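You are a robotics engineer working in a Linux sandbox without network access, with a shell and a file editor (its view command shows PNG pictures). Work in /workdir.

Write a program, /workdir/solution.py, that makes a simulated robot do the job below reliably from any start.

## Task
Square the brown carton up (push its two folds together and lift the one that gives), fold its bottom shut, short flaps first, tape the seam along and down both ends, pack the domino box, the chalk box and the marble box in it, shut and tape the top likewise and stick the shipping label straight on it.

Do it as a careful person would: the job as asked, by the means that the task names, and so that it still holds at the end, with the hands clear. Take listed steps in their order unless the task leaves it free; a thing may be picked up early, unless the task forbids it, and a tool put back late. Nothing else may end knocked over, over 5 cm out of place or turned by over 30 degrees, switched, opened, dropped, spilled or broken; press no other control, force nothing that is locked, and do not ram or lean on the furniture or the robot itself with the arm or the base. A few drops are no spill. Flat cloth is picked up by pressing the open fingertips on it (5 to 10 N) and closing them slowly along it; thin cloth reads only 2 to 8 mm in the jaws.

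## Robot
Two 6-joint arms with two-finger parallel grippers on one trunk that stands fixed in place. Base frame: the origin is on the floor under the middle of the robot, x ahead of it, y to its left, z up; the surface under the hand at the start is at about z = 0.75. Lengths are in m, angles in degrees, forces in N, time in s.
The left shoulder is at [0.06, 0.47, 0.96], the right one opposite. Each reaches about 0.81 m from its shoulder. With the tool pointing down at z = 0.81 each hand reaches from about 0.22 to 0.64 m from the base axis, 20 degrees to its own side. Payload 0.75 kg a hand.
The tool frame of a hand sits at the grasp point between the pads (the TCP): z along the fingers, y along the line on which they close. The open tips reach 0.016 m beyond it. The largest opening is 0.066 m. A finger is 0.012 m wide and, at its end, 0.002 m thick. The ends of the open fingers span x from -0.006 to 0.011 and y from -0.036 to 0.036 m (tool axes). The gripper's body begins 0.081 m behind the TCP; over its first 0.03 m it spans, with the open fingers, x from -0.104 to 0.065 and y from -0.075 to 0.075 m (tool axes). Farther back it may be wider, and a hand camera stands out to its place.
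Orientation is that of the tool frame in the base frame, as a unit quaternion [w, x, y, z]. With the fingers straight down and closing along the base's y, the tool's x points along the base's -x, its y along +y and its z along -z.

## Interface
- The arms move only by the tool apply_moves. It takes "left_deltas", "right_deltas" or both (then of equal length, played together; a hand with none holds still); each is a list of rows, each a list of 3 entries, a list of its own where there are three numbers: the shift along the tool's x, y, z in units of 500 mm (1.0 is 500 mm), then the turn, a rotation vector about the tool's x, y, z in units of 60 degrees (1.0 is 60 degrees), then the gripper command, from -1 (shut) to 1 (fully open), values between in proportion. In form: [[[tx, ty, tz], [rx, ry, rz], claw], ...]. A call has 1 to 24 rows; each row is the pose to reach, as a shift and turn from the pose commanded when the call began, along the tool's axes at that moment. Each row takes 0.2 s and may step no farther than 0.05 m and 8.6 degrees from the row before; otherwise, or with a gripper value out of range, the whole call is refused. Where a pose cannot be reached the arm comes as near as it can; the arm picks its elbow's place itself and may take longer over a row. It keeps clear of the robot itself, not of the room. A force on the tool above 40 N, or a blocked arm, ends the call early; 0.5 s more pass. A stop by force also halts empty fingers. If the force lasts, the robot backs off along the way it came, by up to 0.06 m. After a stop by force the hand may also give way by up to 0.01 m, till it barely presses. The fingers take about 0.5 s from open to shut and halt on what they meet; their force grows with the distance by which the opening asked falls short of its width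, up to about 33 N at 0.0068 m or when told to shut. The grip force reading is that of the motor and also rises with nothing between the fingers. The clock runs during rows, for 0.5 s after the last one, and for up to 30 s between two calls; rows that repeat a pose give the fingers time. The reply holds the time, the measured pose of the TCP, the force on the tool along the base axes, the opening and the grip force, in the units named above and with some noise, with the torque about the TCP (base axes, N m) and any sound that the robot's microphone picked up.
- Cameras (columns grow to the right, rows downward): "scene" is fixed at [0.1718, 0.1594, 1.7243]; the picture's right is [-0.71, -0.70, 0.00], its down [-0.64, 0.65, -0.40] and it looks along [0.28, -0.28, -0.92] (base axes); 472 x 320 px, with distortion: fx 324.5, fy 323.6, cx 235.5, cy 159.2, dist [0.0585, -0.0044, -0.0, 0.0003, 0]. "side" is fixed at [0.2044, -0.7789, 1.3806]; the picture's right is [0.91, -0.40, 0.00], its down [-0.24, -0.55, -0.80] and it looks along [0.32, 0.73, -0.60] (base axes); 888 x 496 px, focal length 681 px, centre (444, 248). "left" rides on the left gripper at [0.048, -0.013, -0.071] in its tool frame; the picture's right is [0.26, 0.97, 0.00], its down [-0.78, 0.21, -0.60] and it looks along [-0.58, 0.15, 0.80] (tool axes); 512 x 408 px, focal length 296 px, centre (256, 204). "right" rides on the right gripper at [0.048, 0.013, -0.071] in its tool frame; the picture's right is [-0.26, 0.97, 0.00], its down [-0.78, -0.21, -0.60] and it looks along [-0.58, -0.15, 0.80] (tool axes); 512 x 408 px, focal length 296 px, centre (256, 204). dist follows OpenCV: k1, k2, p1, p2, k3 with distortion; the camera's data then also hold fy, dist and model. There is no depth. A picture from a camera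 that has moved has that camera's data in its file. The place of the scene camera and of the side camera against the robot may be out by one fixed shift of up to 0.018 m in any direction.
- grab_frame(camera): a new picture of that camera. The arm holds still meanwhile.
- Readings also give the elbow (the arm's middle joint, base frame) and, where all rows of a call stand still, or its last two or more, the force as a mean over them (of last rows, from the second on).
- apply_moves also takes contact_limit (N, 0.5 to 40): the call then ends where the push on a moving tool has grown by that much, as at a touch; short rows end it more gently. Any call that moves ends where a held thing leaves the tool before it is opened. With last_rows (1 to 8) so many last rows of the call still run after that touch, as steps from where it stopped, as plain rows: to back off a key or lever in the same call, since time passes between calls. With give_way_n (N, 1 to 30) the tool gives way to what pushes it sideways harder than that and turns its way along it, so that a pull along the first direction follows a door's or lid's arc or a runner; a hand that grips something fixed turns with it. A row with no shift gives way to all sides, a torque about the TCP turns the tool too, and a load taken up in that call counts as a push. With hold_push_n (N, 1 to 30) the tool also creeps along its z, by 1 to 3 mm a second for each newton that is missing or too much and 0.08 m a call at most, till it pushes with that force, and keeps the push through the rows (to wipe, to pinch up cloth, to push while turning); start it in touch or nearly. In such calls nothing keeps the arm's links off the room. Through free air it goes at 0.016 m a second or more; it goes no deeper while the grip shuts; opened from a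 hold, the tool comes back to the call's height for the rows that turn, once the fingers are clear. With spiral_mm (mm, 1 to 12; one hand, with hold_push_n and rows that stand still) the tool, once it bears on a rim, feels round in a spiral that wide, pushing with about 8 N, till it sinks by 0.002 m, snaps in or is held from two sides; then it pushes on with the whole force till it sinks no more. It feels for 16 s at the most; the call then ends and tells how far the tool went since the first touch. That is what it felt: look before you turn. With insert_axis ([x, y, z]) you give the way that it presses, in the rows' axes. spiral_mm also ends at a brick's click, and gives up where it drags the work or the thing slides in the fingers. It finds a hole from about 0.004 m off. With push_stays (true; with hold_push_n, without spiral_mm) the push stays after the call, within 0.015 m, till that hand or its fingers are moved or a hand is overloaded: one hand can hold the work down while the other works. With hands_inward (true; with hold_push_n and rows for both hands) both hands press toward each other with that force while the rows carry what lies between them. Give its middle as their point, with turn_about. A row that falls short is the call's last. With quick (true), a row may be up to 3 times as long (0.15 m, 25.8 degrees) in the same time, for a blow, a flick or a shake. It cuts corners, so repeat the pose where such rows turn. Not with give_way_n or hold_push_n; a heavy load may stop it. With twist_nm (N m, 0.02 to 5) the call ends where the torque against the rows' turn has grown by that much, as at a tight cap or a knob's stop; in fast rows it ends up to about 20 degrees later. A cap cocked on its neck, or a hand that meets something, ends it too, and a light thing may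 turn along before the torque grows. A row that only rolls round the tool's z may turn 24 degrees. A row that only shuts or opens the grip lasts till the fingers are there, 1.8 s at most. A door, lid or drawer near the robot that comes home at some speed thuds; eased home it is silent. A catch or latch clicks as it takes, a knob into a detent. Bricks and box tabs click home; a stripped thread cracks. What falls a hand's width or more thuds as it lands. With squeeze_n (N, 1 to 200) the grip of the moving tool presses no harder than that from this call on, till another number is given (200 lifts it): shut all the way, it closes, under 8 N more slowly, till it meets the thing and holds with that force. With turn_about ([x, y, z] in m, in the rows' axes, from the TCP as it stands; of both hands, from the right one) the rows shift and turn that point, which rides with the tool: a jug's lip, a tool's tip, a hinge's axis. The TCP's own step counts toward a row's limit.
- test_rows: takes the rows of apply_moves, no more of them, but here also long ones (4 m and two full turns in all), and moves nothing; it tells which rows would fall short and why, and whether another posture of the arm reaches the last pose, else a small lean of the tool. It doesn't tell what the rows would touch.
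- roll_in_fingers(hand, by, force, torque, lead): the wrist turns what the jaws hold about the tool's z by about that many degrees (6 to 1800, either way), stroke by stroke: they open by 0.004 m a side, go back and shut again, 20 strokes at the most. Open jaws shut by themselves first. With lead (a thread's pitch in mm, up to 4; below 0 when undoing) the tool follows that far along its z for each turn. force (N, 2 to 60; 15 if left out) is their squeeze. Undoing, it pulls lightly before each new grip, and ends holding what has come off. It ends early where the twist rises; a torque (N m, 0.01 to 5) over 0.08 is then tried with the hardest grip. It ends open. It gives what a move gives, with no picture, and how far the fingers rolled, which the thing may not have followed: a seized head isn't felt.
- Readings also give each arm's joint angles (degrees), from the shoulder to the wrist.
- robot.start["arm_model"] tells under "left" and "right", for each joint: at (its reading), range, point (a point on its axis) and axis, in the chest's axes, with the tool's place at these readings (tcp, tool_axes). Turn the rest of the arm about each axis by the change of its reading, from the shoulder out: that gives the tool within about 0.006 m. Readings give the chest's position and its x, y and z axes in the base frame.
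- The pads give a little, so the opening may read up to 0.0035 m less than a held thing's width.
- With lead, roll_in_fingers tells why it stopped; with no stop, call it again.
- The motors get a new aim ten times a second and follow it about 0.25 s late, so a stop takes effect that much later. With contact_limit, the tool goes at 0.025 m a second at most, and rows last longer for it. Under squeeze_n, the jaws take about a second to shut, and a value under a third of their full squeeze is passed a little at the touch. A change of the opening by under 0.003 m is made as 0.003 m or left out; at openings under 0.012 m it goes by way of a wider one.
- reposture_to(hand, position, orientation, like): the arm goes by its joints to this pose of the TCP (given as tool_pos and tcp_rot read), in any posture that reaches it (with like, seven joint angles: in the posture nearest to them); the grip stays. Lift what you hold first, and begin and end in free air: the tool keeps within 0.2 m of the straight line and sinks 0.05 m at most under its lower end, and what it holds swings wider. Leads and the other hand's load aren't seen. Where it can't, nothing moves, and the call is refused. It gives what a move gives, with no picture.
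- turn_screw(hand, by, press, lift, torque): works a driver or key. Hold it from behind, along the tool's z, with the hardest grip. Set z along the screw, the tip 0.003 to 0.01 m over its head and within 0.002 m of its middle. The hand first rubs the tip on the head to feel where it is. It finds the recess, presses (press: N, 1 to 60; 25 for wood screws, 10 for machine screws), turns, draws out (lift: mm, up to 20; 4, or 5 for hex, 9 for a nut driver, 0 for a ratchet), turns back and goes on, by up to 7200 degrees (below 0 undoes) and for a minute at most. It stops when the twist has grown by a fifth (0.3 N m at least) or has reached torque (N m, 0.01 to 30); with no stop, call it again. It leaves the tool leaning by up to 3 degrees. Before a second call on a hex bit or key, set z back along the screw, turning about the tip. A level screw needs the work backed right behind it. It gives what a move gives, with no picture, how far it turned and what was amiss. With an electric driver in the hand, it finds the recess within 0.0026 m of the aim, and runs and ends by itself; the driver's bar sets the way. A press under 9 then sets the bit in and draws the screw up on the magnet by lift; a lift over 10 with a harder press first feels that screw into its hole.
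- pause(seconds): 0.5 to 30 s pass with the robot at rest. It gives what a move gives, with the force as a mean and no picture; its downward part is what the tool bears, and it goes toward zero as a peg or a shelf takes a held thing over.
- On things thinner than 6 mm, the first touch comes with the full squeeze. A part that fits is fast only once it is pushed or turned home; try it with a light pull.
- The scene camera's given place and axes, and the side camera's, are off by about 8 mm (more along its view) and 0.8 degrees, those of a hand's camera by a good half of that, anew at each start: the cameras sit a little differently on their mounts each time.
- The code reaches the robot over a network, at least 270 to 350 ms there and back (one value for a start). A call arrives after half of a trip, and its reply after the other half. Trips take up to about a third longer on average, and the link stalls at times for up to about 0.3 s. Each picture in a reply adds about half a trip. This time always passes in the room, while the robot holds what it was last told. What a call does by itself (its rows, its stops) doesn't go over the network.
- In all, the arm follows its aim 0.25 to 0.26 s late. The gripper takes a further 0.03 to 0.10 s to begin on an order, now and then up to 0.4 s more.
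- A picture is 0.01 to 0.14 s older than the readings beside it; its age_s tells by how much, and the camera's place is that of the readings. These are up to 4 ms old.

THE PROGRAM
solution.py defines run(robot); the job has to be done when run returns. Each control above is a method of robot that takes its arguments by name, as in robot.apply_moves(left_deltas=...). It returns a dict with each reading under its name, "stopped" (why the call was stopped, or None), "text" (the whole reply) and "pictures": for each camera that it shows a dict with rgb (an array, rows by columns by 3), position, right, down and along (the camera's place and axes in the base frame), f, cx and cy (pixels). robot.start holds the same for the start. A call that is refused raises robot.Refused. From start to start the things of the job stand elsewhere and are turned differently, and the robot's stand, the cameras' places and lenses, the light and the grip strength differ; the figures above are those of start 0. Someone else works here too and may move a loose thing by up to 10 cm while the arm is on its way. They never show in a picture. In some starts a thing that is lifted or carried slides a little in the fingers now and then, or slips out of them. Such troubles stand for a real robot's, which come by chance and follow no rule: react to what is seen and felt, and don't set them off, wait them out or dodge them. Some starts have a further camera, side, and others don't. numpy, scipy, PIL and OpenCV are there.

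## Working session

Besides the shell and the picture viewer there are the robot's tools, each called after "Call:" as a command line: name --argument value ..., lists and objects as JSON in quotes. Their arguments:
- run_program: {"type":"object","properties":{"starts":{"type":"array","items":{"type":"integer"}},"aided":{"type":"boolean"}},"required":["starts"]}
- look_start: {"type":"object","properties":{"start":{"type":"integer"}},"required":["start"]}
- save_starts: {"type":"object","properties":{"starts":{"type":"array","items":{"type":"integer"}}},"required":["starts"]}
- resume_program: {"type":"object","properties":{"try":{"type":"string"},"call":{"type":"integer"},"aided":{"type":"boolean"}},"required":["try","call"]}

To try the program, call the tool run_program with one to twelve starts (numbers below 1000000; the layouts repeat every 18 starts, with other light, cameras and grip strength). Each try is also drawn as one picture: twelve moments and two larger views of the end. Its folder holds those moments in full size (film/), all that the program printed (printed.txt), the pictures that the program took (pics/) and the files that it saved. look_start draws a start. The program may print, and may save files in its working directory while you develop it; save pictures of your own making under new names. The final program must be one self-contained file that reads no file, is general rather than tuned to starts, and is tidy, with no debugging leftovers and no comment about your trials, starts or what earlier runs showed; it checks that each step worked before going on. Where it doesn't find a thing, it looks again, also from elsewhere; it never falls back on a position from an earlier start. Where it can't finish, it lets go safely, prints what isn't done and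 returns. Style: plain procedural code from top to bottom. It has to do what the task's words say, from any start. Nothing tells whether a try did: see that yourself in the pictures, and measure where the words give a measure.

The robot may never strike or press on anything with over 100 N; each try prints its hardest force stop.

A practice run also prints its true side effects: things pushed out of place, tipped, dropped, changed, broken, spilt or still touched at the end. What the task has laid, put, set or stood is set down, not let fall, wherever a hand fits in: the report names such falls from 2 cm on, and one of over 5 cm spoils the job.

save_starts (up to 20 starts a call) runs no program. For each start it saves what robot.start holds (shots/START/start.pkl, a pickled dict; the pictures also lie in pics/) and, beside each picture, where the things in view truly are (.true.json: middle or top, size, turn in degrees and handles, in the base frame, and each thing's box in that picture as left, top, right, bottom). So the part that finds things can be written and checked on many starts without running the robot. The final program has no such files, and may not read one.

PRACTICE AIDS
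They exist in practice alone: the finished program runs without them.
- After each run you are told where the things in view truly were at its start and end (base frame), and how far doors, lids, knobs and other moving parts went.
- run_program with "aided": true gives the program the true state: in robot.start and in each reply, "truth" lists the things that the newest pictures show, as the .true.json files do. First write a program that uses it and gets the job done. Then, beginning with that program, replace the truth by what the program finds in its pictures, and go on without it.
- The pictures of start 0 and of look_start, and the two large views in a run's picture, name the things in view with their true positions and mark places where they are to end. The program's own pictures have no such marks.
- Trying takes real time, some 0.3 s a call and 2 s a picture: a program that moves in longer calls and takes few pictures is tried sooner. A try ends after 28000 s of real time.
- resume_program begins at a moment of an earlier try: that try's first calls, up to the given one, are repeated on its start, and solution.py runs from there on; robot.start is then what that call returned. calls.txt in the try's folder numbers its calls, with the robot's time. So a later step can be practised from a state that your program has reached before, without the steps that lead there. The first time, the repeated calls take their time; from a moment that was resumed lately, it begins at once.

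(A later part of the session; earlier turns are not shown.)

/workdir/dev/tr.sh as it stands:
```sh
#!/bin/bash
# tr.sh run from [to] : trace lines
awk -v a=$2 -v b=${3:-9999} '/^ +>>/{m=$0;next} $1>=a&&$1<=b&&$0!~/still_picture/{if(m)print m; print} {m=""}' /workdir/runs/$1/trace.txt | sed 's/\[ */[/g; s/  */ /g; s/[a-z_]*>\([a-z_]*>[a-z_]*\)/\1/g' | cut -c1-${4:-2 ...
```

```bash
cd /workdir && cat src/j_tape.py && cat dev/e52.py && cat runs/073_start2/printed.txt | tail -40
```

```text
# ---------------------------------------------------------------- taping

GRIP = np.array([-0.083, -0.0255, 0.023])       # where the lying gun is gripped
NOSE = np.array([0.104, -0.067, 0])             # the corner on which it is tipped up
GUN_MIDDLE = np.array([-0.01, -0.017, 0.029])
GUN_WAY = [np.array(q, float) for q in ((-10, -12, 122, 90, 55, 130), (0, -12, 102, 0, 16, 0), (0, -12, 102, 0, -16, 0),
                                        (0, -12, 105, -85, -40, 88))]       # turns the wrist over while the gun hangs
END, TOP = LONG + CARD + 0.012, HIGH + 0.014       # the roller's middle on an end wall and on the top


def gun_axes(tilt, t):
    """The axes of the upright gun whose nose points down and by `tilt` toward t, the way that it tapes."""
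    return axes_zx(np.cross(Z, t), t * sind(tilt) - Z * cosd(tilt))


def hold_gun(p, R):
    """Note the gun's place in the right hand."""
    S['right'].update(held=(p, R), point=p + R @ ROLLER, load=p + SHAPES['gun'][0][::3, 0] @ R.T)


def with_gun(spot, point, axes):
    """The right hand's pose that brings a spot of the gun to a point."""
    p, R = S['right']['held']
    return (*placed(point, axes @ R.T, p + R @ spot), -1.0)


def tipping(x, roll, swing):
    """The right hand's poses from the gun lying at x to the gun in the air. It is too heavy to be lifted level."""
    flat, t = about_z(x[YAW]), heading(x[YAW] + 180 - swing)
    first, last, nose = flat @ turn(X * roll), gun_axes(-62, t), x[:3] + flat @ NOSE
    poses = [with_gun(GRIP, x[:3] + flat @ GRIP, first)]
    for _, axes in between((nose, first), (nose, last), 16):
        poses.append(with_gun(NOSE, nose + Z * 0.01 * np.sqrt(1 - axes[2, 2] ** 2), axes))
    return poses + between(poses[-1], with_gun(NOSE, nose + Z * 0.15, gun_axes(-72, t)), 6)


def take_gun():
    """Pick the gun up and bring it over the table's far side. Gives where it lay and how it was taken."""
    def poses_of(option):
        poses = tipping(S['things']['gun'], *option)
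        return [backed(poses[0], 0.1, 0.05)] + poses[::2]

    flipped = np.diag([1.0, -1, -1])
    S['right']['held'] = -flipped @ GRIP, flipped
    options = [(abs(roll) / 20 + abs(swing - 30) / 60, (roll, swing)) for roll in (0, 6, 11) for swing in (0, 15, 30, 45)]
    option = reach_for('gun', 'right', lambda: options, poses_of)
    move(right=poses_of(option)[0])
    x = S['things'].pop('gun')
    poses = tipping(x, *option)
    move(right=(*poses[0][:2], claw(0.05)), step=0.02, hold=1)
    set_grip('right', -1, hold=4, squeeze_n=200)
    check(0.015 < gap('right') < 0.028, 'the gun was missed')
    hold_gun(*S['right']['held'])
    follow(right=poses[1:17])
    S['right']['weight'] = Z * 4.5, flipped @ (GUN_MIDDLE - GRIP)
    follow(right=poses[17:])
    swing_joints('right', GUN_WAY)
    return x, option


def put_gun_back(x, option):
    swing_joints('right', GUN_WAY[::-1])
    poses = tipping(x, *option)[::-1]
    swing_joints('right', [inverse('right', *poses[0][:2], near=GUN_WAY[0])])
    follow(right=poses[1:7])
    empty('right')
    follow(right=poses[7:], hold=1)
    set_grip('right', claw(0.05), hold=3)
    S['things']['gun'] = x
    move(right=backed(poses[-1], 0.1, 0.05))


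def rolling(near, up, tilt, push=0 * Z):
    """The right hand's pose with the gun's roller at this place from the carton's middle."""
    middle, t, _ = seam()
    return (*with_gun(ROLLER, middle + t * near + Z * up, gun_axes(tilt, t)), push)


def lay_tape():
    """Roll the tape up the far end, along the seam and down the near end, and cut it."""
    _, t, w = seam()
    swing_joints('right', [inverse('right', *rolling(-END - 0.025, 0.13, 10)[:2], near=GUN_WAY[-1])])
    move(right=rolling(-END - 0.012, 0, 14), step=0.02, hold=1)
    move(right=rolling(-END, 0, 14, t * 8), step=0.003, hold=2)
    S['snapped'] = False
    move(right=rolling(-END, TOP - 0.012, 14, t * 8), step=0.006)
    for target in (rolling(-END + 0.004, TOP + 0.006, 14, t * 6), rolling(-END + 0.034, TOP + 0.003, 12),
                   rolling(-END + 0.034, TOP, 8, -Z * 7)):
        move(right=target, step=0.004)
    move(right=rolling(-0.025, TOP, -20, -Z * 8), step=0.008)
    lift_off('left', Z * 0.05 + w * 0.06 + t * 0.02)
    press('left', [pressing(0, 0.06, R) for R in from_left((9, 20, 32, -5), (49, 57))])
    move(right=rolling(0.06, TOP, -45, -Z * 9), step=0.008)
    move(right=rolling(END - 0.012, TOP, -56, -Z * 8), step=0.008, hold=1)
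    move(right=rolling(END + 0.008, TOP - 0.004, -54), step=0.004)
    move(right=rolling(END + 0.006, TOP - 0.026, -54), step=0.004)
    move(right=rolling(END, TOP - 0.026, -54, -t * 10), step=0.003)
    move(right=rolling(END, -0.008, -54, -t * 10), step=0.006, hold=1)
    for tilt in (-48, -42, -36, -30, -24):
        if not S['snapped']:
            move(right=rolling(END, -0.008, tilt, -t * 9), step=0.006, hold=1)
    move(right=rolling(END + 0.03, 0, -30), step=0.006, hold=1)
    check(S['snapped'], 'the tape is not cut')
    lift_off('left', Z * 0.1 + w * 0.1)
    move(right=rolling(END + 0.01, 0.12, -25))
    park('left')


def close_end():
    """Fold the carton's upper end shut and tape it."""
    fold_short_flaps()
    fold_long_flaps()
    see_carton(['right'])
    taken = take_gun()
    lay_tape()
    put_gun_back(*taken)
def lab(tag):
    l=DBG['now'].get('shipping label'); m,t,w=seam(); c=ctruth()
    if c: m=c[0]+c[1]@A(-.075*cosd(c[2]),0,.075*sind(c[2])+.0015)
    print(tag,DBG['n'],l and (np.round(A(t,w,Z)@(l['centre']-m)*1000),l['yaw'],l['tilt'],l['foot_top_z']),ctext()[:40],np.round(A(t,w,Z)@(pose('left')[0]-seam()[0])*1000))
if 'DRY' in sys.argv[0].upper() if 'sys' in globals() else 0: lab=lambda t:0
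def label():
    opts=[(abs(p-22)/20+min(rate('left',[laying(u,s) for u in(.1,.045,.012)],room('carton'))[0],99),(p,s)) for p in(22,30,38) for s in(1,-1)]
    option=reach_for('label','left',lambda:opts,peeling); P=peeling(option); s=option[1]
    print(option)
    move(left=P[1],hold=1); move(left=P[2],step=.008,hold=1); picture('left'); set_grip('left',-1,hold=4,squeeze_n=200)
    move(left=P[3],step=.005); move(left=P[4],step=.008); move(left=P[5],step=.02); picture('left'); lab('peeled')
    S['left']['load']=outline([-.038,-.04,0],[.038,.04,.115])
    approach('left',[s],lambda s:[laying(u,s) for u in(.1,.045,.012)])
    S['left']['load']=None; S['sense']=s
    m,t,w=seam(); look('right',m+Z*.12+w*.034+np.outer((-.06,0,.06),t),.3,45,-w); lab('over'); mark('hover')
    for up in(.06,.05,.04,.03,.02):
        move(left=laying(up,s),step=.005,hold=1); picture('right'); lab(up)
    mark('laid')
    press('right',dabbing(-.04,.05)); lab('pressed'); picture('left')
    move(left=laying(.02,s,0,claw(.014)),hold=3); picture('left'); lab('opened')
    move(left=laying(.018,s,.03,claw(.014)),step=.004,hold=1); picture('left'); lab('out')
    move(left=laying(.06,s,.06,claw(.014))); park('left'); lab('away')
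    R=aim('right')[1]
    for near in(-.015,.015,.04):
        move(right=shifted(aim('right'),Z*.025),step=.01); T=pressing(near,LABEL_LEFT,R,.05); move(right=shifted(T,Z*.025)); set_on('right',(*T[:3],-Z*7)); lab(near)
    lift_off('right'); look('left',m+Z*.05+w*.034+np.outer((-.06,0,.06),t),.3,30); lab('end')
def stages():
    if 'DRY' in globals():
        S['things']['carton']=upright(True); note_flaps(near=90,far=90,left=90,right=90)
        for n in ITEMS: del S['things'][n]
        for h in HANDS: S[h]['aim']=PARKED[h]
    else:
        fold_short_flaps(); rep('short2'); fold_long_flaps(); rep('folded2'); see_carton(['right']); rep('seen2')
        taken=take_gun(); S['taken']=taken; rep('gun2'); lay_tape(); rep('taped2'); put_gun_back(*taken); see_carton(); rep('back2')
    label()
def run(robot):
    resume(robot,'072_start2','slid'); DBG['quiet']=True
    guarded(stages)
short2 376 [ 398. -161.  807.] [-22.   0.   0.  87.  90.  90. -30. -34.] C[ 389 -160  802] y-22.3 up[ 0 90  0] th87 babo=90 bat=-28 fbo=90 ft=-32 lbo=90 lt=104 rbo=90 rt=103
folded2 411 [ 398. -161.  807.] [-22.   0.   0.  87.  90.  90.  90.  90.] C[ 389 -160  802] y-22.4 up[ 0 90  0] th87 babo=90 bat=90 fbo=90 ft=90 lt=90 rbo=90 rt=90
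seen2 414 [ 396. -160.  805.] [-22.   0.   0.  87.  90.  90.  90.  90.] C[ 389 -160  802] y-22.4 up[ 0 90  0] th87 babo=90 bat=90 fbo=90 ft=90 lbo=90 lt=90 rbo=90 rt=90
gun2 436 [ 396. -160.  805.] [-22.   0.   0.  87.  90.  90.  90.  90.] C[ 389 -160  802] y-22.4 up[ 0 90  0] th87 babo=90 bat=90 fbo=90 ft=90 lbo=90 lt=90 rbo=90
FAILED the tape is not cut [('stages', 1997), ('lay_tape', 1691), ('check', 20)]
```

```bash
cd /workdir && bash dev/tr.sh 070_start2 128 176 260 | cut -c1-260; ls runs/073_start2 runs/073_start2/pics | head -80
```

```text
129 t=290 reach_for>travel R [442 -407 961] e[57 158 77] F[0 1 4] g50.0 | C[380 -157 876] y-24.7 up[0 -90 0] th88 babo=90 fbo=90 lbo=90 rbo=90
130 t=293 reach_for>travel R [385 -566 886] e[0 -1 2] F[2 -1 4] g50.0 | C[380 -157 876] y-24.7 up[0 -90 0] th88 babo=90 fbo=90 lbo=90 rbo=90
133 t=296 take_gun R [384 -565 885] e[0 -1 0] F[-2 0 2] g50.0 | C[380 -157 876] y-24.7 up[0 -90 0] th88 babo=90 fbo=90 lbo=90 rbo=90
134 t=299 take_gun R [385 -563 787] e[1 1 2] F[1 -1 3] g50.0 | C[380 -157 876] y-24.7 up[0 -90 0] th88 babo=90 fbo=90 lbo=90 rbo=90 G piv-0 inp0 tool[179 34 2] carton[-325 -305 -91]
135 t=300 take_gun>set_grip R [386 -564 787] e[1 0 2] F[1 0 12] g21.8 | C[380 -157 876] y-24.6 up[0 -90 0] th88 babo=90 fbo=90 lbo=90 rbo=90 G piv0 inp1 tool[178 33 3] carton[-325 -306 -91]
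136 t=305 take_gun R [430 -543 893] e[0 0 -3] F[-2 2 -2] g21.8 | C[380 -157 876] y-24.7 up[0 -90 0] th88 babo=90 fbo=90 lbo=90 rbo=90 G piv0 inp1 tool[181 42 -1] carton[-329 -332 -108]
137 t=307 take_gun R [413 -537 1012] e[1 0 3] F[5 -3 -9] g21.8 | C[380 -157 876] y-24.7 up[0 -90 0] th88 babo=90 fbo=90 lbo=90 rbo=90 G piv0 inp1 tool[180 41 0] carton[-332 -331 43]
138 t=312 take_gun R [504 -426 1105] e[-44 44 -105] F[1 0 -8] g21.8 | C[380 -157 876] y-24.7 up[0 -90 0] th88 babo=90 fbo=90 lbo=90 rbo=90 G piv1 inp0 tool[185 29 1] carton[-160 -57 332]
139 t=316 take_gun R [549 -469 1213] e[0 1 2] F[2 0 -8] g21.8 | C[380 -157 876] y-24.7 up[0 -90 0] th88 babo=90 fbo=90 lbo=90 rbo=90 G piv1 inp-0 tool[190 34 0] carton[-213 -216 154]
140 t=318 take_gun>reposture | C[380 -157 876] y-24.7 up[0 -90 0] th88 babo=90 fbo=90 lbo=90 rbo=90 G piv1 inp-0 tool[189 34 -2] carton[-304 -177 253]
141 t=321 take_gun R [509 -342 1256] e[0 0 2] F[7 0 -1] g21.8 | C[380 -157 876] y-24.7 up[0 -90 0] th88 babo=90 fbo=90 lbo=90 rbo=90 G piv1 inp0 tool[190 39 0] carton[-146 -95 193]
143 t=323 lay_tape R [591 -233 1194] e[-1 -1 3] F[-9 0 -7] g21.8 | C[380 -157 876] y-24.7 up[0 -90 0] th88 babo=90 fbo=90 lbo=90 rbo=90 G piv1 inp0 tool[190 40 3] carton[-152 11 137]
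144 t=326 lay_tape R [592 -231 1057] e[1 1 2] F[1 0 0] g21.8 | C[380 -157 876] y-24.7 up[0 -90 0] th88 babo=90 fbo=90 lbo=90 rbo=90 G piv1 inp0 tool[191 42 2] carton[-138 14 6]
145 t=328 lay_tape R [579 -227 1057] e[-2 0 2] F[13 -2 -6] g22.7 | C[380 -157 876] y-24.7 up[0 -90 0] th88 babo=90 fbo=90 lbo=90 rbo=90 G piv1 inp-5 tool[195 23 3] carton[-128 12 4]
146 t=331 lay_tape R [578 -223 1111] e[-3 4 3] F[2 -1 -7] g23.0 | C[380 -157 876] y-24.7 up[0 -90 0] th88 babo=90 fbo=90 lbo=90 rbo=90 G piv1 inp-6 tool[196 20 3] carton[-122 15 59]
147 t=332 lay_tape R [573 -219 1126] e[-4 6 0] F[1 0 -9] g21.8 | C[380 -157 876] y-24.7 up[0 -90 0] th88 babo=90 fbo=90 lbo=90 rbo=90 G piv2 inp0 tool[193 41 4] carton[-96 16 83]
148 t=335 lay_tape R [545 -212 1126] e[2 0 0] F[10 2 -4] g21.8 | C[380 -157 876] y-24.7 up[0 -90 0] th88 babo=90 fbo=90 lbo=90 rbo=90 G piv2 inp1 tool[192 43 3] carton[-92 14 71]
149 t=337 lay_tape R [533 -207 1126] e[2 0 -1] F[8 1 1] g21.8 | C[380 -157 876] y-24.7 up[0 -90 0] th88 babo=90 fbo=90 lbo=90 rbo=90 G piv1 inp0 tool[192 42 3] carton[-96 13 65]
 > ['heard: rip, rip, rip, rip'] [[69, 35, 70, -16, 31, 22], [29, -8, 125, -62, -46, 32]]
150 t=342 lay_tape R [386 -150 1132] e[1 -1 -2] F[6 2 3] g21.8 | C[380 -156 876] y-24.7 up[0 -90 0] th88 babo=90 fbo=90 lbo=90 rbo=90 G piv1 inp0 tool[188 42 0] carton[-30 7 65]
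151 t=345 lay_tape>lift_off L [326 -63 1001] e[0 -1 0] F[3 -9 0] g43.7 | C[380 -156 876] y-24.7 up[0 -90 0] th88 babo=90 fbo=90 lbo=90 rbo=90 G piv1 inp0 tool[188 43 2] carton[-28 8 65]
152 t=348 press>approach>travel L [413 -90 994] e[0 1 -1] F[-9 9 -1] g0.0 | C[380 -156 876] y-24.7 up[0 -90 0] th88 babo=90 fbo=90 lbo=90 rbo=90 G piv1 inp0 tool[188 43 2] carton[-28 8 65]
153 t=349 press>set_on L [413 -90 959] e[0 2 2] F[2 -1 2] g0.0 | C[380 -156 876] y-24.7 up[0 -90 0] th88 babo=90 fbo=90 lbo=90 rbo=90 G piv1 inp0 tool[188 43 2] carton[-28 8 65]
154 t=350 press>set_on L [414 -90 951] e[0 2 2] F[3 -2 3] g0.0 | C[380 -156 876] y-24.7 up[0 -90 0] th88 babo=90 fbo=90 lbo=90 rbo=90 G piv1 inp-0 tool[189 41 3] carton[-30 8 65]
155 t=352 press>set_on L [413 -90 951] e[0 2 1] F[-1 1 17] g0.0 | C[380 -156 876] y-24.7 up[0 -90 0] th88 babo=90 fbo=90 lbo=90 rbo=90 G piv1 inp0 tool[188 43 2] carton[-27 7 65]
 > ['heard: rip, rip'] [[45, 48, 53, 57, 57, -81], [63, -17, 140, -10, -32, -35]]
156 t=357 lay_tape R [237 -90 1099] e[2 -2 -4] F[4 4 4] g22.0 | C[380 -156 876] y-24.7 up[0 -90 0] th88 babo=90 fbo=90 lbo=90 rbo=90 G piv1 inp-3 tool[187 30 -1] carton[52 3 65]
 > ['heard: rip, rip'] [[45, 48, 53, 57, 57, -81], [84, -13, 141, 25, -40, -73]]
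157 t=360 lay_tape R [161 -60 1074] e[1 -2 -6] F[0 -5 2] g22.1 | C[380 -156 876] y-24.7 up[0 -90 0] th88 babo=90 fbo=90 lbo=90 rbo=90 G piv1 inp-3 tool[187 28 1] carton[106 5 64]
158 t=362 lay_tape R [146 -51 1085] e[0 1 4] F[0 -6 -4] g21.8 | C[380 -156 876] y-24.7 up[0 -90 0] th88 babo=90 fbo=90 lbo=90 rbo=90 G piv0 inp0 tool[185 39 -1] carton[130 9 69]
159 t=364 lay_tape R [147 -52 1063] e[0 1 5] F[1 0 1] g21.8 | C[380 -156 876] y-24.7 up[0 -90 0] th88 babo=90 fbo=90 lbo=90 rbo=90 G piv0 inp-0 tool[185 38 -1] carton[126 9 49]
 > ['heard: rip'] [[46, 48, 53, 57, 57, -81], [85, -9, 142, 25, -46, -77]]
160 t=365 lay_tape R [156 -55 1061] e[3 0 2] F[-5 5 -4] g23.8 | C[380 -156 876] y-24.7 up[0 -90 0] th88 babo=90 fbo=90 lbo=90 rbo=90 G piv0 inp9 tool[179 68 -2] carton[126 7 35]
 > ['heard: rip'] [[45, 48, 53, 58, 57, -81], [85, 0, 145, 21, -58, -72]]
161 t=368 lay_tape R [156 -56 1016] e[3 -1 3] F[-4 3 2] g23.9 | C[380 -156 876] y-24.7 up[0 -90 0] th88 babo=90 fbo=90 lbo=90 rbo=90 G piv1 inp10 tool[177 72 -1] carton[127 8 -12]
162 t=370 lay_tape R [172 -61 1023] e[5 0 -2] F[-2 8 -10] g24.1 | C[380 -156 876] y-24.7 up[0 -90 0] th88 babo=90 fbo=90 lbo=90 rbo=90 G piv1 inp11 tool[177 73 -3] carton[127 6 -16]
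 > ['heard: snap'] [[45, 48, 53, 58, 57, -81], [78, -6, 145, 13, -50, -58]]
163 t=372 lay_tape R [183 -66 1038] e[0 0 1] F[-5 7 -8] g24.1 | C[380 -156 876] y-24.7 up[0 -90 0] th88 babo=90 fbo=90 lbo=90 rbo=90 G piv-0 inp10 tool[178 73 -4] carton[129 6 -10]
164 t=375 lay_tape R [187 -67 1061] e[-1 2 0] F[-1 2 -11] g22.7 | C[380 -156 876] y-24.7 up[0 -90 0] th88 babo=90 fbo=90 lbo=90 rbo=90 G piv1 inp5 tool[187 58 -1] carton[167 10 -6]
165 t=377 lay_tape>lift_off L [451 3 1050] e[1 1 0] F[0 -1 -3] g0.0 | C[380 -156 876] y-24.7 up[0 -90 0] th88 babo=90 fbo=90 lbo=90 rbo=90 G piv1 inp5 tool[187 57 1] carton[166 12 -4]
166 t=379 lay_tape R [223 -79 1184] e[2 3 -2] F[1 2 -9] g22.1 | C[380 -156 876] y-24.7 up[0 -90 0] th88 babo=90 fbo=90 lbo=90 rbo=90 G piv1 inp3 tool[190 50 2] carton[138 12 115]
167 t=383 park>travel L [280 367 1006] e[2 -1 0] F[6 -3 1] g0.0 | C[380 -156 876] y-24.6 up[0 -90 0] th88 babo=90 fbo=90 lbo=90 rbo=90 G piv1 inp3 tool[190 50 1] carton[137 12 117]
168 t=388 put_gun_back R [546 -470 1324] e[-2 0 3] F[-7 0 -9] g21.8 | G piv1 inp1 tool[193 39 -1] carton[-298 -175 257]
169 t=390 put_gun_back>reposture | C[380 -156 876] y-24.7 up[0 -90 0] th88 fbo=90 rbo=90 G piv1 inp1 tool[197 37 0] carton[-209 -215 140]
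170 t=396 put_gun_back R [484 -395 1103] e[16 -19 -21] F[6 1 -3] g21.8 | C[380 -156 876] y-24.7 up[0 -90 0] th88 babo=90 fbo=90 lbo=90 rbo=90 G piv4 inp0 tool[188 32 9] carton[-254 -114 391]
171 t=398 put_gun_back R [469 -376 1126] e[1 0 2] F[6 1 -4] g21.8 | C[380 -156 876] y-24.7 up[0 -90 0] th88 babo=90 fbo=90 lbo=90 rbo=90 G piv3 inp-0 tool[187 35 8] carton[-335 -213 325]
172 t=401 put_gun_back R [413 -536 1012] e[1 1 3] F[-4 4 -4] g21.8 | C[380 -156 876] y-24.7 up[0 -90 0] th88 babo=90 fbo=90 lbo=90 rbo=90 G piv4 inp0 tool[188 39 10] carton[-340 -321 44]
173 t=403 put_gun_back R [431 -543 898] e[1 0 2] F[-4 4 0] g21.8 | C[380 -156 876] y-24.7 up[0 -90 0] th88 babo=90 fbo=90 lbo=90 rbo=90 G piv3 inp1 tool[188 41 7] carton[-341 -323 -99]
174 t=407 put_gun_back R [386 -562 787] e[2 2 2] F[3 2 2] g21.8 | C[380 -156 876] y-24.7 up[0 -90 0] th88 fbo=90 rbo=90 G piv0 inp-1 tool[186 28 3] carton[-328 -296 -92]
175 t=409 put_gun_back>set_grip R [386 -565 787] e[2 -1 2] F[1 1 0] g49.7 | C[380 -156 876] y-24.7 up[0 -90 0] th88 fbo=90 rbo=90 G piv0 inp-1 tool[186 25 3] carton[-328 -296 -91]
176 t=410 put_gun_back R [385 -564 883] e[0 0 -1] F[0 0 -4] g49.7 | C[380 -156 876] y-24.6 up[0 -90 0] th88 fbo=90 lbo=90 rbo=90
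runs/073_start2:
calls.txt
film
film.png
marks.txt
pics
printed.txt
shot_414.pkl
shot_418.pkl
shot_421.pkl
shot_424.pkl
shot_427.pkl
solution.py
state_failed.pkl
state_folded2.pkl
state_gun2.pkl
state_seen2.pkl
state_short2.pkl
trace.txt

runs/073_start2/pics:
422_right.json
422_right.png
471_right.json
471_right.png
475_right.json
475_right.png
478_right.json
478_right.png
481_right.json
481_right.png
484_right.json
484_right.png
```

View /workdir/runs/073_start2/film.png

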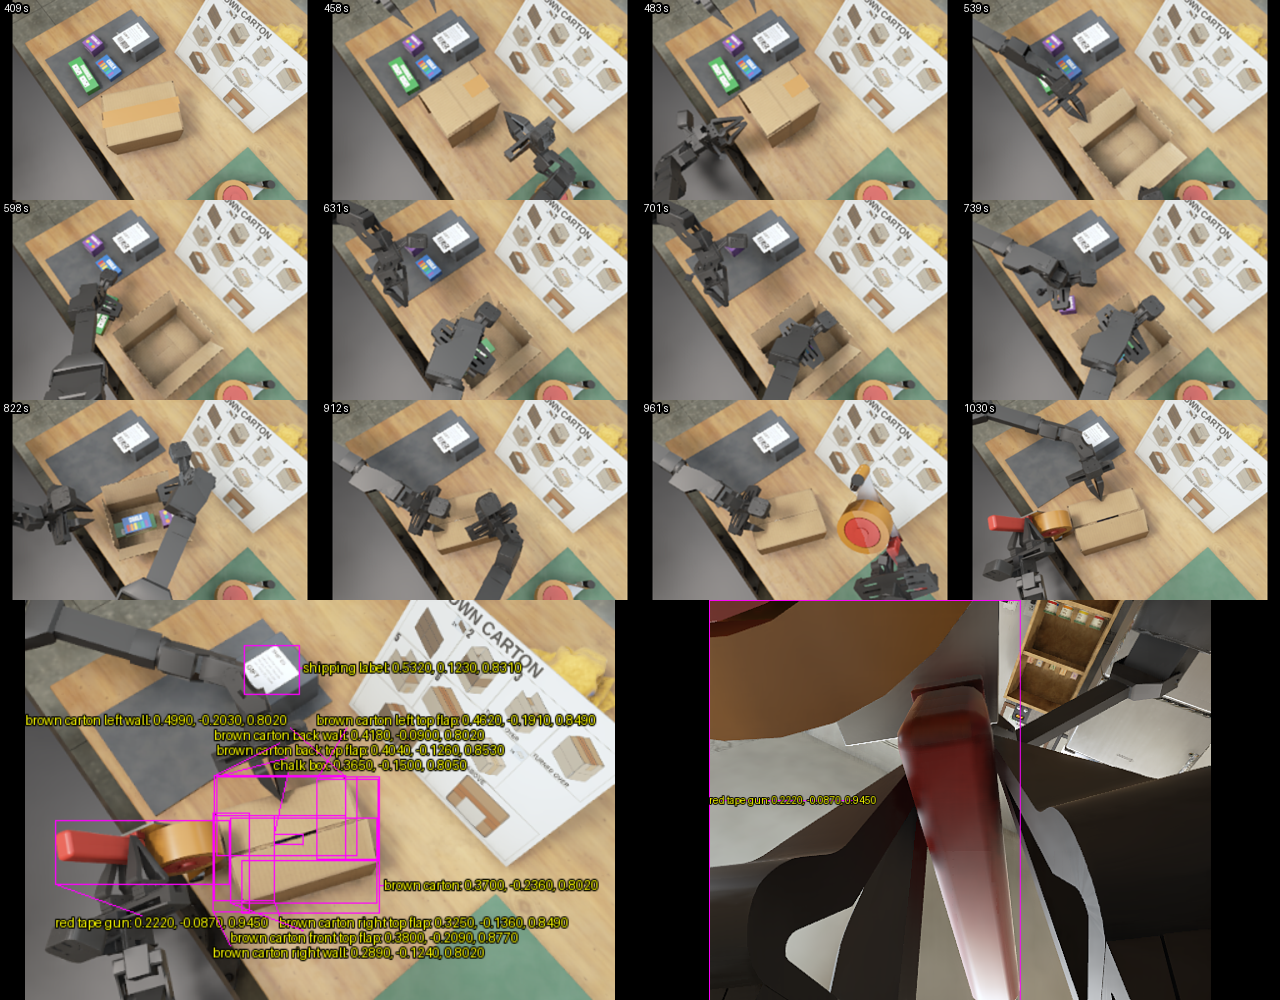

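```bash
cd /workdir; cat dev/dbg.py; cat dev/tr.sh
```

```text
# ---- dev only
import pickle, os, time, traceback
np.set_printoptions(precision=4, suppress=True, linewidth=170)
DBG={'n':0,'T':{},'now':{},'quiet':False}
START=int(os.getcwd().split('start')[-1]) if 'start' in os.getcwd() else -1
def A(*v): return np.array(v,float)
_call=call; _picture=picture
def call(name,**kw):
    r=_call(name,**kw); DBG['n']+=1
    if r.get('truth'):
        DBG['now']={t['name']:t for t in r['truth']}; DBG['T'].update(DBG['now'])
    if 'time' in r:
        extra=[l for l in r['text'].split('\n') if not l.startswith(('time','left_','right_','chest','left joints','right joints','stops so far'))]
        if extra and not DBG['quiet']: print('   >>',DBG['n'],[e[:150] for e in extra])
        with open('trace.txt','a') as f:
            where='>'.join(x.name for x in traceback.extract_stack()[:-1] if x.filename.endswith('solution.py') and x.name not in('run','stages','move','swing_joints','play','follow','<module>','call'))
            if extra: f.write('      >> %s %s\n'%([e[:200] for e in extra],[np.round(joints(h)).astype(int).tolist() for h in HANDS]))
            f.write('%d t=%.0f %s %s | %s\n'%(DBG['n'],r['time'],where,' '.join('%s %s e%s F%s g%.1f'%(h[0].upper(),np.round(pose(h)[0]*1000).astype(int),np.round((pose(h)[0]-aim(h)[0])*1000).astype(int),np.round(r[h+'_wrist_force']).astype(int),gap(h)*1000) for h in HANDS if h+'_deltas' in kw),ctext()+gtext()))
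    return r
def picture(hand):
    s=_picture(hand); s['n']=DBG['n']; pickle.dump(dict(s,truth=DBG.get('now'),things=dict(S['things'])),open('shot_%03d.pkl'%DBG['n'],'wb')); return s
def mark(name):
    open('marks.txt','a').write('%s %d t %.0f cpu %.0f\n'%(name,DBG['n'],S['read']['time'],time.process_time())); pickle.dump(({k:v for k,v in S.items() if k!='robot'},DBG),open(f'state_{name}.pkl','wb'))
def resume(robot,run,name):
    a,b=pickle.load(open(f'/workdir/runs/{run}/state_{name}.pkl','rb')); S.update(snapped=False); S.update(a); DBG.update(b); S['robot']=robot; patch_view()
def ctruth(T=None):
    """front wall centre, axes (u,v,w), theta, flaps from whatever truth parts are listed"""
    T=T or DBG['now']; P={n[13:]:t for n,t in T.items() if n.startswith('brown carton ') and 'pivot' in t}
    w=[P[n]['now'] for n in('left wall','right wall') if n in P]+[180-P[n]['now'] for n in('back wall',) if n in P]
    t=w[0] if w else DBG.get('theta',90); DBG['theta']=t
    e=A(-cosd(t),0,sind(t)); n=A(sind(t),0,cosd(t)); a=A(.11,0,.0015); b=A(-.11,0,.0015); U,V=X,Y
    M={'left wall':(a+.15*e,-V),'right wall':(b,-V),'back wall':(b+.15*e,-V)}
    for end,s in(('bottom',-1),('top',1)):
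        M[f'front {end} flap']=(s*.0505*V,-s*U); M[f'back {end} flap']=(b+.15*e+A(.11,0,.00175)+s*.0505*V,s*U)
        M[f'left {end} flap']=(a+.075*e+n*.00175+s*.047*V,-s*e); M[f'right {end} flap']=(b+.075*e-n*.00175+s*.047*V,s*e)
    ks=[k for k in P if k in M]
    if len(ks)<2: return None
    F=A(1,-1,1); m=np.array([M[k][0]*F for k in ks]); d=np.array([P[k]['pivot'] for k in ks])
    H=(d-d.mean(0)).T@(m-m.mean(0))+0.01*sum(np.outer(P[k]['axis'],M[k][1]*F) for k in ks)
    Uu,_,Vt=np.linalg.svd(H); R=Uu@np.diag([1,1,np.linalg.det(Uu@Vt)])@Vt
    return d.mean(0)-R@m.mean(0),R*F,t,{''.join(x[0] if x not in('back','bottom') else x[:2] for x in k.split()[:2]):P[k]['now'] for k in ks if 'flap' in k}
def ctext(T=None):
    c=ctruth(T)
    if c is None: return ''
    O,R,t,f=c; mid=O+R@A(-.075*cosd(t),0,.075*sind(t)+.0015)
    return 'C%s y%.1f up%s th%.0f %s'%(np.round(mid*1000).astype(int),wrap(yaw_of(R[:,0] if abs(R[2,0])<.7 else R[:,2]),180),np.round(np.degrees(np.arcsin(R[2]))).astype(int),t,' '.join('%s=%.0f'%kv for kv in sorted(f.items()) if abs(kv[1])>2))
def side():
    if "side" in DBG.get("cams",()): call("grab_frame",camera="side")
def scene(): call('grab_frame',camera='scene')
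def gtruth():
    g=DBG['now'].get('red tape gun')
    if not g: return None
    p,R=pose('right'); d=unit(np.array(g['centre'])-g['handles'][0]); z=unit(R[:,2]-d*(d@R[:,2])); a=turn(z*10.3)@d; b=np.cross(-z,a)
    return np.array(g['centre'])+a*.037+b*.009+z*.029,np.column_stack([a,b,-z])
def gtext():
    g=gtruth()
    if 'gun' in S['things'] or g is None or 'carton' not in S['things']: return ''
    p,R=pose('right'); r=g[0]+g[1]@ROLLER; m,t,w=seam(); c=ctruth()
    if c: m=c[0]+c[1]@A(-.075*cosd(c[2]),0,.075*sind(c[2])+.0015)
    return ' G piv%.0f inp%.0f tool%s carton%s'%(np.degrees(np.arcsin(g[1][:,0]@R[:,2])),np.degrees(np.arcsin(g[1][:,0]@R[:,1])),np.round(R.T@(r-p)*1000).astype(int),np.round(A(t,w,Z)@(r-m)*1000).astype(int))
def rep(tag):
    print(tag,DBG['n'],np.round(S['things']['carton'][:3]*1000),np.round(S['things']['carton'][3:11]),ctext()); mark(tag)
def rep(tag):
    print(tag,DBG['n'],np.round(S['things']['carton'][:3]*1000),np.round(S['things']['carton'][3:11]),ctext()); mark(tag)
def guarded(f):
    try: f()
    except Failed as e: print('FAILED',e,[(x.name,x.lineno) for x in traceback.extract_tb(e.__traceback__)][1:]); mark('failed')

def patch_view():
    for h in HANDS:
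        if 'view' not in S[h]:
            s=situated(dict(rgb=np.zeros((408,512,3),np.uint8),f=296.0,c=A(255.5,203.5),hand=h,q=PARKED[h],other=PARKED[h],gap=.066))
            S[h]['view']=dict(f=s['f'],c=s['c'],free=free_view(dict(s,masks=s['masks'][:2])))
#!/bin/bash
# tr.sh run from [to] : trace lines
awk -v a=$2 -v b=${3:-9999} '/^ +>>/{m=$0;next} $1>=a&&$1<=b&&$0!~/still_picture/{if(m)print m; print} {m=""}' /workdir/runs/$1/trace.txt | sed 's/\[ */[/g; s/  */ /g; s/[a-z_]*>\([a-z_]*>[a-z_]*\)/\1/g' | cut -c1-${4:-210}
```

```bash
cd /workdir && cat src/a_base.py
```

```text
from itertools import groupby, product

import cv2
import numpy as np
from scipy.sparse.csgraph import dijkstra
from scipy.spatial.distance import cdist
from scipy.spatial.transform import Rotation

HANDS = ('left', 'right')
X, Y, Z = np.eye(3)
S = {}          # what is known: the robot, its last readings, its calibration, the things


class Failed(Exception):
    """A step of the job that could not be done."""


def check(condition, complaint):
    if not condition:
        raise Failed(complaint)


# ---------------------------------------------------------------- geometry

def sind(a):
    return np.sin(np.radians(a))


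def cosd(a):
    return np.cos(np.radians(a))


def norm(v):
    return float(np.linalg.norm(v))


def unit(v):
    return np.asarray(v, float) / norm(v)


def ramp(x, a, b):
    """Goes from 0 at a to 1 at b."""
    return np.clip((x - a) / (b - a), 0, 1)


def wrap(a, period=360):
    return (a + period / 2) % period - period / 2


def heading(a):
    return np.array([cosd(a), sind(a), 0.0])


def yaw_of(v):
    return float(np.degrees(np.arctan2(v[1], v[0])))


def turn(degrees):
    """Rotation matrix of a rotation vector in degrees."""
    return cv2.Rodrigues(np.radians(np.array(degrees, float)))[0]


def turn_of(R):
    return np.degrees(Rotation.from_matrix(R).as_rotvec())


def axes_zy(z, y):
    """Tool axes with the fingers along z, closing as near along y as can be."""
    z = unit(z)
    y = unit(y - z * np.dot(y, z))
    return np.column_stack([np.cross(y, z), y, z])


def axes_zx(z, x):
    z = unit(z)
    x = unit(x - z * np.dot(x, z))
    return np.column_stack([x, np.cross(z, x), z])


def placed(point, R, offset):
    """The tool pose that brings the tool's point `offset` to `point`."""
    return point - R @ np.asarray(offset, float), R


def shifted(target, by):
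    """A pose with its grip, shifted and without any push."""
    return (target[0] + by, *target[1:3])


def backed(target, far, width=0.04):
    """A pose drawn back along the fingers, with these open."""
    return target[0] - target[1][:, 2] * far, target[1], claw(width)


# ---------------------------------------------------------------- the arms

LIMITS = np.array([[-175, 175], [-104, 70], [2, 178], [-175, 175], [-105, 126], [-175, 175]], float)
STIFFNESS = np.array([3.7, 3.7, 3.7, 0.9, 1.7, 0.18])      # N m for a degree
UPPER, FORE, HAND, BEND = 0.30594, 0.3, 0.1997, 11.31
SIDE = {'left': -1, 'right': 1}
OTHER = {'left': 'right', 'right': 'left'}
TIP = 0.016


def about_z(a):
    c, s = cosd(a), sind(a)
    return np.array([[c, -s, 0], [s, c, 0], [0, 0, 1.0]])


def about_y(a):
    c, s = cosd(a), sind(a)
    return np.array([[c, 0, s], [0, 1.0, 0], [-s, 0, c]])


def shoulder(hand):
    return np.array([0.06, -SIDE[hand] * 0.47, 0.96])


def links(hand, q):
    """Elbow, wrist, TCP and tool axes at the joint angles q."""
    s = SIDE[hand]
    A = about_z(s * q[0])
    B = A @ about_y(q[1] + q[2])
    R = B @ about_z(s * q[3]) @ about_y(q[4]) @ about_z(s * q[5])
    elbow = shoulder(hand) + A @ about_y(q[1] + BEND)[:, 2] * UPPER
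    wrist = elbow + B[:, 2] * FORE
    return elbow, wrist, wrist + R[:, 2] * HAND, R


def forward(hand, q):
    return links(hand, q)[2:]


def inverse(hand, p, R, near=None, margin=0.0):
    """Joint angles for a tool pose, in the posture nearest to `near`; None if there are none."""
    s = SIDE[hand]
    d = p - R[:, 2] * HAND - shoulder(hand)
    reach = norm(d)
    if not 0.1 < reach < UPPER + FORE - 0.002 - margin * 0.002:
        return None
    azimuth = yaw_of(d)
    down = np.degrees(np.arccos(d[2] / reach))
    q2 = down - BEND - np.degrees(np.arccos((UPPER ** 2 + reach ** 2 - FORE ** 2) / (2 * UPPER * reach)))
    pitch = down + np.degrees(np.arccos((FORE ** 2 + reach ** 2 - UPPER ** 2) / (2 * FORE * reach)))
    W = (about_z(azimuth) @ about_y(pitch)).T @ R
    found = []
    for f in (1, -1):
        q = np.array([s * azimuth, q2, pitch - q2, s * yaw_of(f * W[:, 2]),
                      f * np.degrees(np.arccos(np.clip(W[2, 2], -1, 1))), s * yaw_of([-f * W[2, 0], f * W[2, 1]])])
        if (q >= LIMITS[:, 0] + margin).all() and (q <= LIMITS[:, 1] - margin).all():
            found.append(q)
    near = np.array([30, 0, 90, 0, 90, 0]) if near is None else near
    return min(found, key=lambda q: np.abs(q - near).sum()) if found else None


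def read_pose(hand):
    w, x, y, z = S['read'][hand + '_tcp_rot']
    return np.array(S['read'][hand + '_tool_pos']), Rotation.from_quat([x, y, z, w]).as_matrix()


def read_joints(hand):
    coarse = np.delete(S['read'][hand + '_joint angles'], 2)
    fine = inverse(hand, *read_pose(hand), near=coarse)
    return coarse if fine is None or np.abs(fine - coarse).max() > 0.5 else fine


def joints(hand):
    """The true joint angles: the readings plus their calibrated offsets."""
    return read_joints(hand) + S[hand]['offset']


def pose(hand):
    return forward(hand, joints(hand))


def aim(hand):
    """What the hand was last told: position, axes, grip and push."""
    return (*forward(hand, S[hand]['aim']), S[hand]['grip'], S[hand]['push'])


def gap(hand):
    return S['read'][hand + '_finger_gap']


def claw(width):
    return float(np.clip(2 * width / 0.066 - 1, -1, 1))


def call(name, **arguments):
    reply = getattr(S['robot'], name)(**arguments)
    if 'time' in reply:
        S['read'] = reply
        S['snapped'] |= 'snap' in reply['text']
    return reply


def trailing(hand, q, way):
    """How far the soft joints stay behind their command when they move in the senses `way`."""
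    elbow, wrist, tcp, _ = links(hand, q)
    out = heading(SIDE[hand] * q[0])
    load = 9.81 * np.dot(0.85 * elbow + 0.99 * wrist + 0.36 * tcp - 2.2 * shoulder(hand), out)
    friction = np.array([0.17, 0.1 + 0.16 * load, 0.32, 0.23, 0.29, 0.23]) * S[hand]['friction']
    return friction * way + np.array([0, -0.06 - 0.17 * load, -0.5, 0.05, 0.12, 0])


def yielding(hand, q, forces):
    """How far the soft joints give way where the hand exerts forces: a list of (force, its point in tool axes)."""
    elbow, wrist, tcp, R = links(hand, q)
    s = SIDE[hand]
    across, fore = about_z(s * q[0])[:, 1], unit(wrist - elbow)
    axes = np.array([s * Z, across, across, s * fore, turn(fore * s * q[3]) @ across, s * R[:, 2]])
    origins = np.array([shoulder(hand), shoulder(hand), elbow, wrist, wrist, wrist])
    return sum((axes * np.cross(tcp + R @ point - origins, force)).sum(1) for force, point in forces) / STIFFNESS


def reposture(hand, q, command):
    """Have the robot take an arm to the joint angles q, at which its tool reads as `command`."""
    call('reposture_to', hand=hand, position=command[0].tolist(), like=np.insert(q - S[hand]['offset'], 2, 0).tolist(),
         orientation=np.roll(Rotation.from_matrix(command[1]).as_quat(), 1).tolist())
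    S[hand].update(command=command, aim=q, way=np.zeros(6), push=np.zeros(3))


def sync(hand):
    """Command the pose where the arm stands, so that the commanded pose is known exactly."""
    try:
        reposture(hand, joints(hand), read_pose(hand))
    except S['robot'].Refused:
        S[hand].update(command=read_pose(hand), aim=joints(hand), way=np.zeros(6), push=np.zeros(3))


def rows_of(hand, commands):
    p0, R0 = S[hand]['command']
    return [[(R0.T @ (p - p0) / 0.5).tolist(), (turn_of(R0.T @ R) / 60).tolist(), float(g)] for p, R, g in commands]


def empty(hand):
    """Note that a hand holds nothing and pushes with its fingertips."""
    S[hand].update(point=np.array([0, 0, TIP]), weight=(np.zeros(3), np.zeros(3)), load=None)


def play(tracks, **options):
    """Run lists of (true joint angles, grip, push) for one or both arms. False if the robot stopped early."""
    commands = {hand: [] for hand in tracks}
    last = {hand: S[hand]['command'] for hand in tracks}
    for hand in tracks:
        S[hand]['aim'] = joints(hand)
    for k in range(max(len(track) for track in tracks.values())):
        goal, parts = {}, 1
        for hand, track in tracks.items():
            q, grip, push = track[min(k, len(track) - 1)]
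            arm = S[hand]
            arm['way'] = np.clip(arm['way'] + (q - arm['aim']) / 0.25, -1, 1)
            arm.update(aim=q, grip=grip, push=push)
            given = yielding(hand, q, [(push, arm['point']), arm['weight']])
            p, R = forward(hand, q - arm['offset'] + trailing(hand, q, arm['way']) + given)
            goal[hand] = p, turn_of(last[hand][1].T @ R)
            parts = max(parts, int(norm(p - last[hand][0]) / 0.049) + 1, int(norm(goal[hand][1]) / 8.4) + 1)
        for hand, (p, spin) in goal.items():
            p0, R0 = last[hand]
            commands[hand] += [(p0 + (p - p0) * i / parts, R0 @ turn(spin * i / parts), S[hand]['grip'])
                               for i in range(1, parts + 1)]
            last[hand] = commands[hand][-1][:2]
    for k in range(0, len(commands[hand]), 24):
        reply = call('apply_moves', **{h + '_deltas': rows_of(h, c[k:k + 24]) for h, c in commands.items()}, **options)
        for hand in tracks:
            S[hand]['command'] = commands[hand][k:k + 24][-1][:2]
        if reply['stopped'] or 'out of reach' in reply['text']:
            pressing = {h: [(S[h]['aim'], S[h]['grip'], S[h]['push'])] for h in HANDS if h not in tracks and S[h]['push'].any()}
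            for hand in HANDS:
                sync(hand)
            if pressing:
                play(pressing)
            return False
    return True


def track_of(hand, poses):
    """Joint angles, grip and push along a list of (position, axes[, grip[, push]])."""
    q, grip, track = S[hand]['aim'], S[hand]['grip'], []
    for target in poses:
        q, before = inverse(hand, target[0], target[1], near=q), q
        if q is None or (track and np.abs(q - before).max() > 60):
            raise Failed(f'the {hand} hand cannot reach {np.round(target[0], 3)}')
        grip = target[2] if len(target) > 2 else grip
        track.append((q, grip, target[3] if len(target) > 3 else np.zeros(3)))
    return track


def follow(hold=0, left=None, right=None, **options):
    """Move along lists of poses, one for each row."""
    lists = {hand: poses for hand, poses in zip(HANDS, (left, right)) if poses}
    return play({hand: track_of(hand, poses + poses[-1:] * hold) for hand, poses in lists.items()}, **options)


def between(a, b, count):
    """Poses from a to b. The grip is b's from the first; a push grows or fades on the way."""
    spin = turn_of(a[1].T @ b[1])
    pushes = [end[3] if len(end) > 3 else np.zeros(3) for end in (a, b)]
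    return [(a[0] + (b[0] - a[0]) * f, a[1] @ turn(spin * f), *b[2:3],
             *([pushes[0] + (pushes[1] - pushes[0]) * f] if len(b) > 2 else [])) for f in np.arange(1, count + 1) / count]


def rows_needed(a, b, step):
    return int(max(norm(b[0] - a[0]) / step, norm(turn_of(a[1].T @ b[1])) / min(7, step * 250))) + 1


def move(left=None, right=None, step=0.035, **options):
    """Move one or both tools in a straight line to (position, axes[, grip])."""
    goals = {hand: goal for hand, goal in zip(HANDS, (left, right)) if goal is not None}
    count = max(rows_needed(aim(hand), goal, step) for hand, goal in goals.items())
    return follow(**{hand: between(aim(hand), goal, count) for hand, goal in goals.items()}, **options)


def shift(hand, by, push=None, **options):
    p, R, grip, _ = aim(hand)
    return move(**{hand: (p + by, R, grip, np.zeros(3) if push is None else push)}, **options)


def sweep(poses_at, a, b, step, **options):
    """Move along the poses that a function gives by hand, for values from a to b."""
    poses = [poses_at(value) for value in np.linspace(a, b, int(abs(b - a) / step + 0.99) + 1)[1:]]
    return follow(**{hand: [both[hand] for both in poses] for hand in poses[0]}, **options)


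def move_exactly(step=0.004, **goals):
    """Move to poses in free air and make up for what the arms fall short. Gives that extra way by hand."""
    extra = {hand: np.zeros(3) for hand in goals}
    for _ in range(3):
        move(**{hand: shifted(goal, extra[hand]) for hand, goal in goals.items()}, step=step, hold=1)
        misses = {hand: goal[0] - pose(hand)[0] for hand, goal in goals.items()}
        if max(map(norm, misses.values())) < 0.0012:
            break
        extra = {hand: np.clip(extra[hand] + 0.7 * misses[hand], -0.006, 0.006) for hand in goals}
    return extra


def set_grip(hand, grip, hold=2, **options):
    return play({hand: [(S[hand]['aim'], grip, S[hand]['push'])] * (1 + hold)}, **options)


def joint_track(hand, way, grip, step):
    """Rows that lead by the joints through a list of joint angles."""
    track, grip = [], S[hand]['grip'] if grip is None else grip
    for a, b in zip([S[hand]['aim'], *way], way):
        poses = [forward(hand, q) for q in np.linspace(a, b, 11)]
        count = 10 * max(max(norm(m[0] - n[0]) / step, norm(turn_of(m[1].T @ n[1])) / (190 * step))
                         for m, n in zip(poses, poses[1:]))
        count = int(max(count, np.abs(b - a).max() / 12)) + 1
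        track += [(q, grip, np.zeros(3)) for q in np.linspace(a, b, count + 1)[1:]]
    return track


def swing_joints(hand, way, grip=None, step=0.04):
    """Move by the joints through a list of joint angles. Rows cannot turn the wrist over, so the robot does that."""
    for flipped, part in groupby(way, lambda q: q[4] < 0):
        part = list(part)
        if flipped != (S[hand]['aim'][4] < 0):
            try:
                reposture(hand, part[0], forward(hand, part[0] - S[hand]['offset']))
            except S['robot'].Refused:
                return False
        if not play({hand: joint_track(hand, part, grip, step)}):
            return False
    return True


def carry(hand, poses):
    """Move along poses with something in the hand, going on after a stop. False if it has been lost."""
    for _ in range(3):
        if follow(**{hand: poses}, hold=1) or gap(hand) < 0.001:
            break
        poses = poses[int(np.argmin([rows_needed(aim(hand), target, 0.004) for target in poses])):]
    return gap(hand) >= 0.001
```

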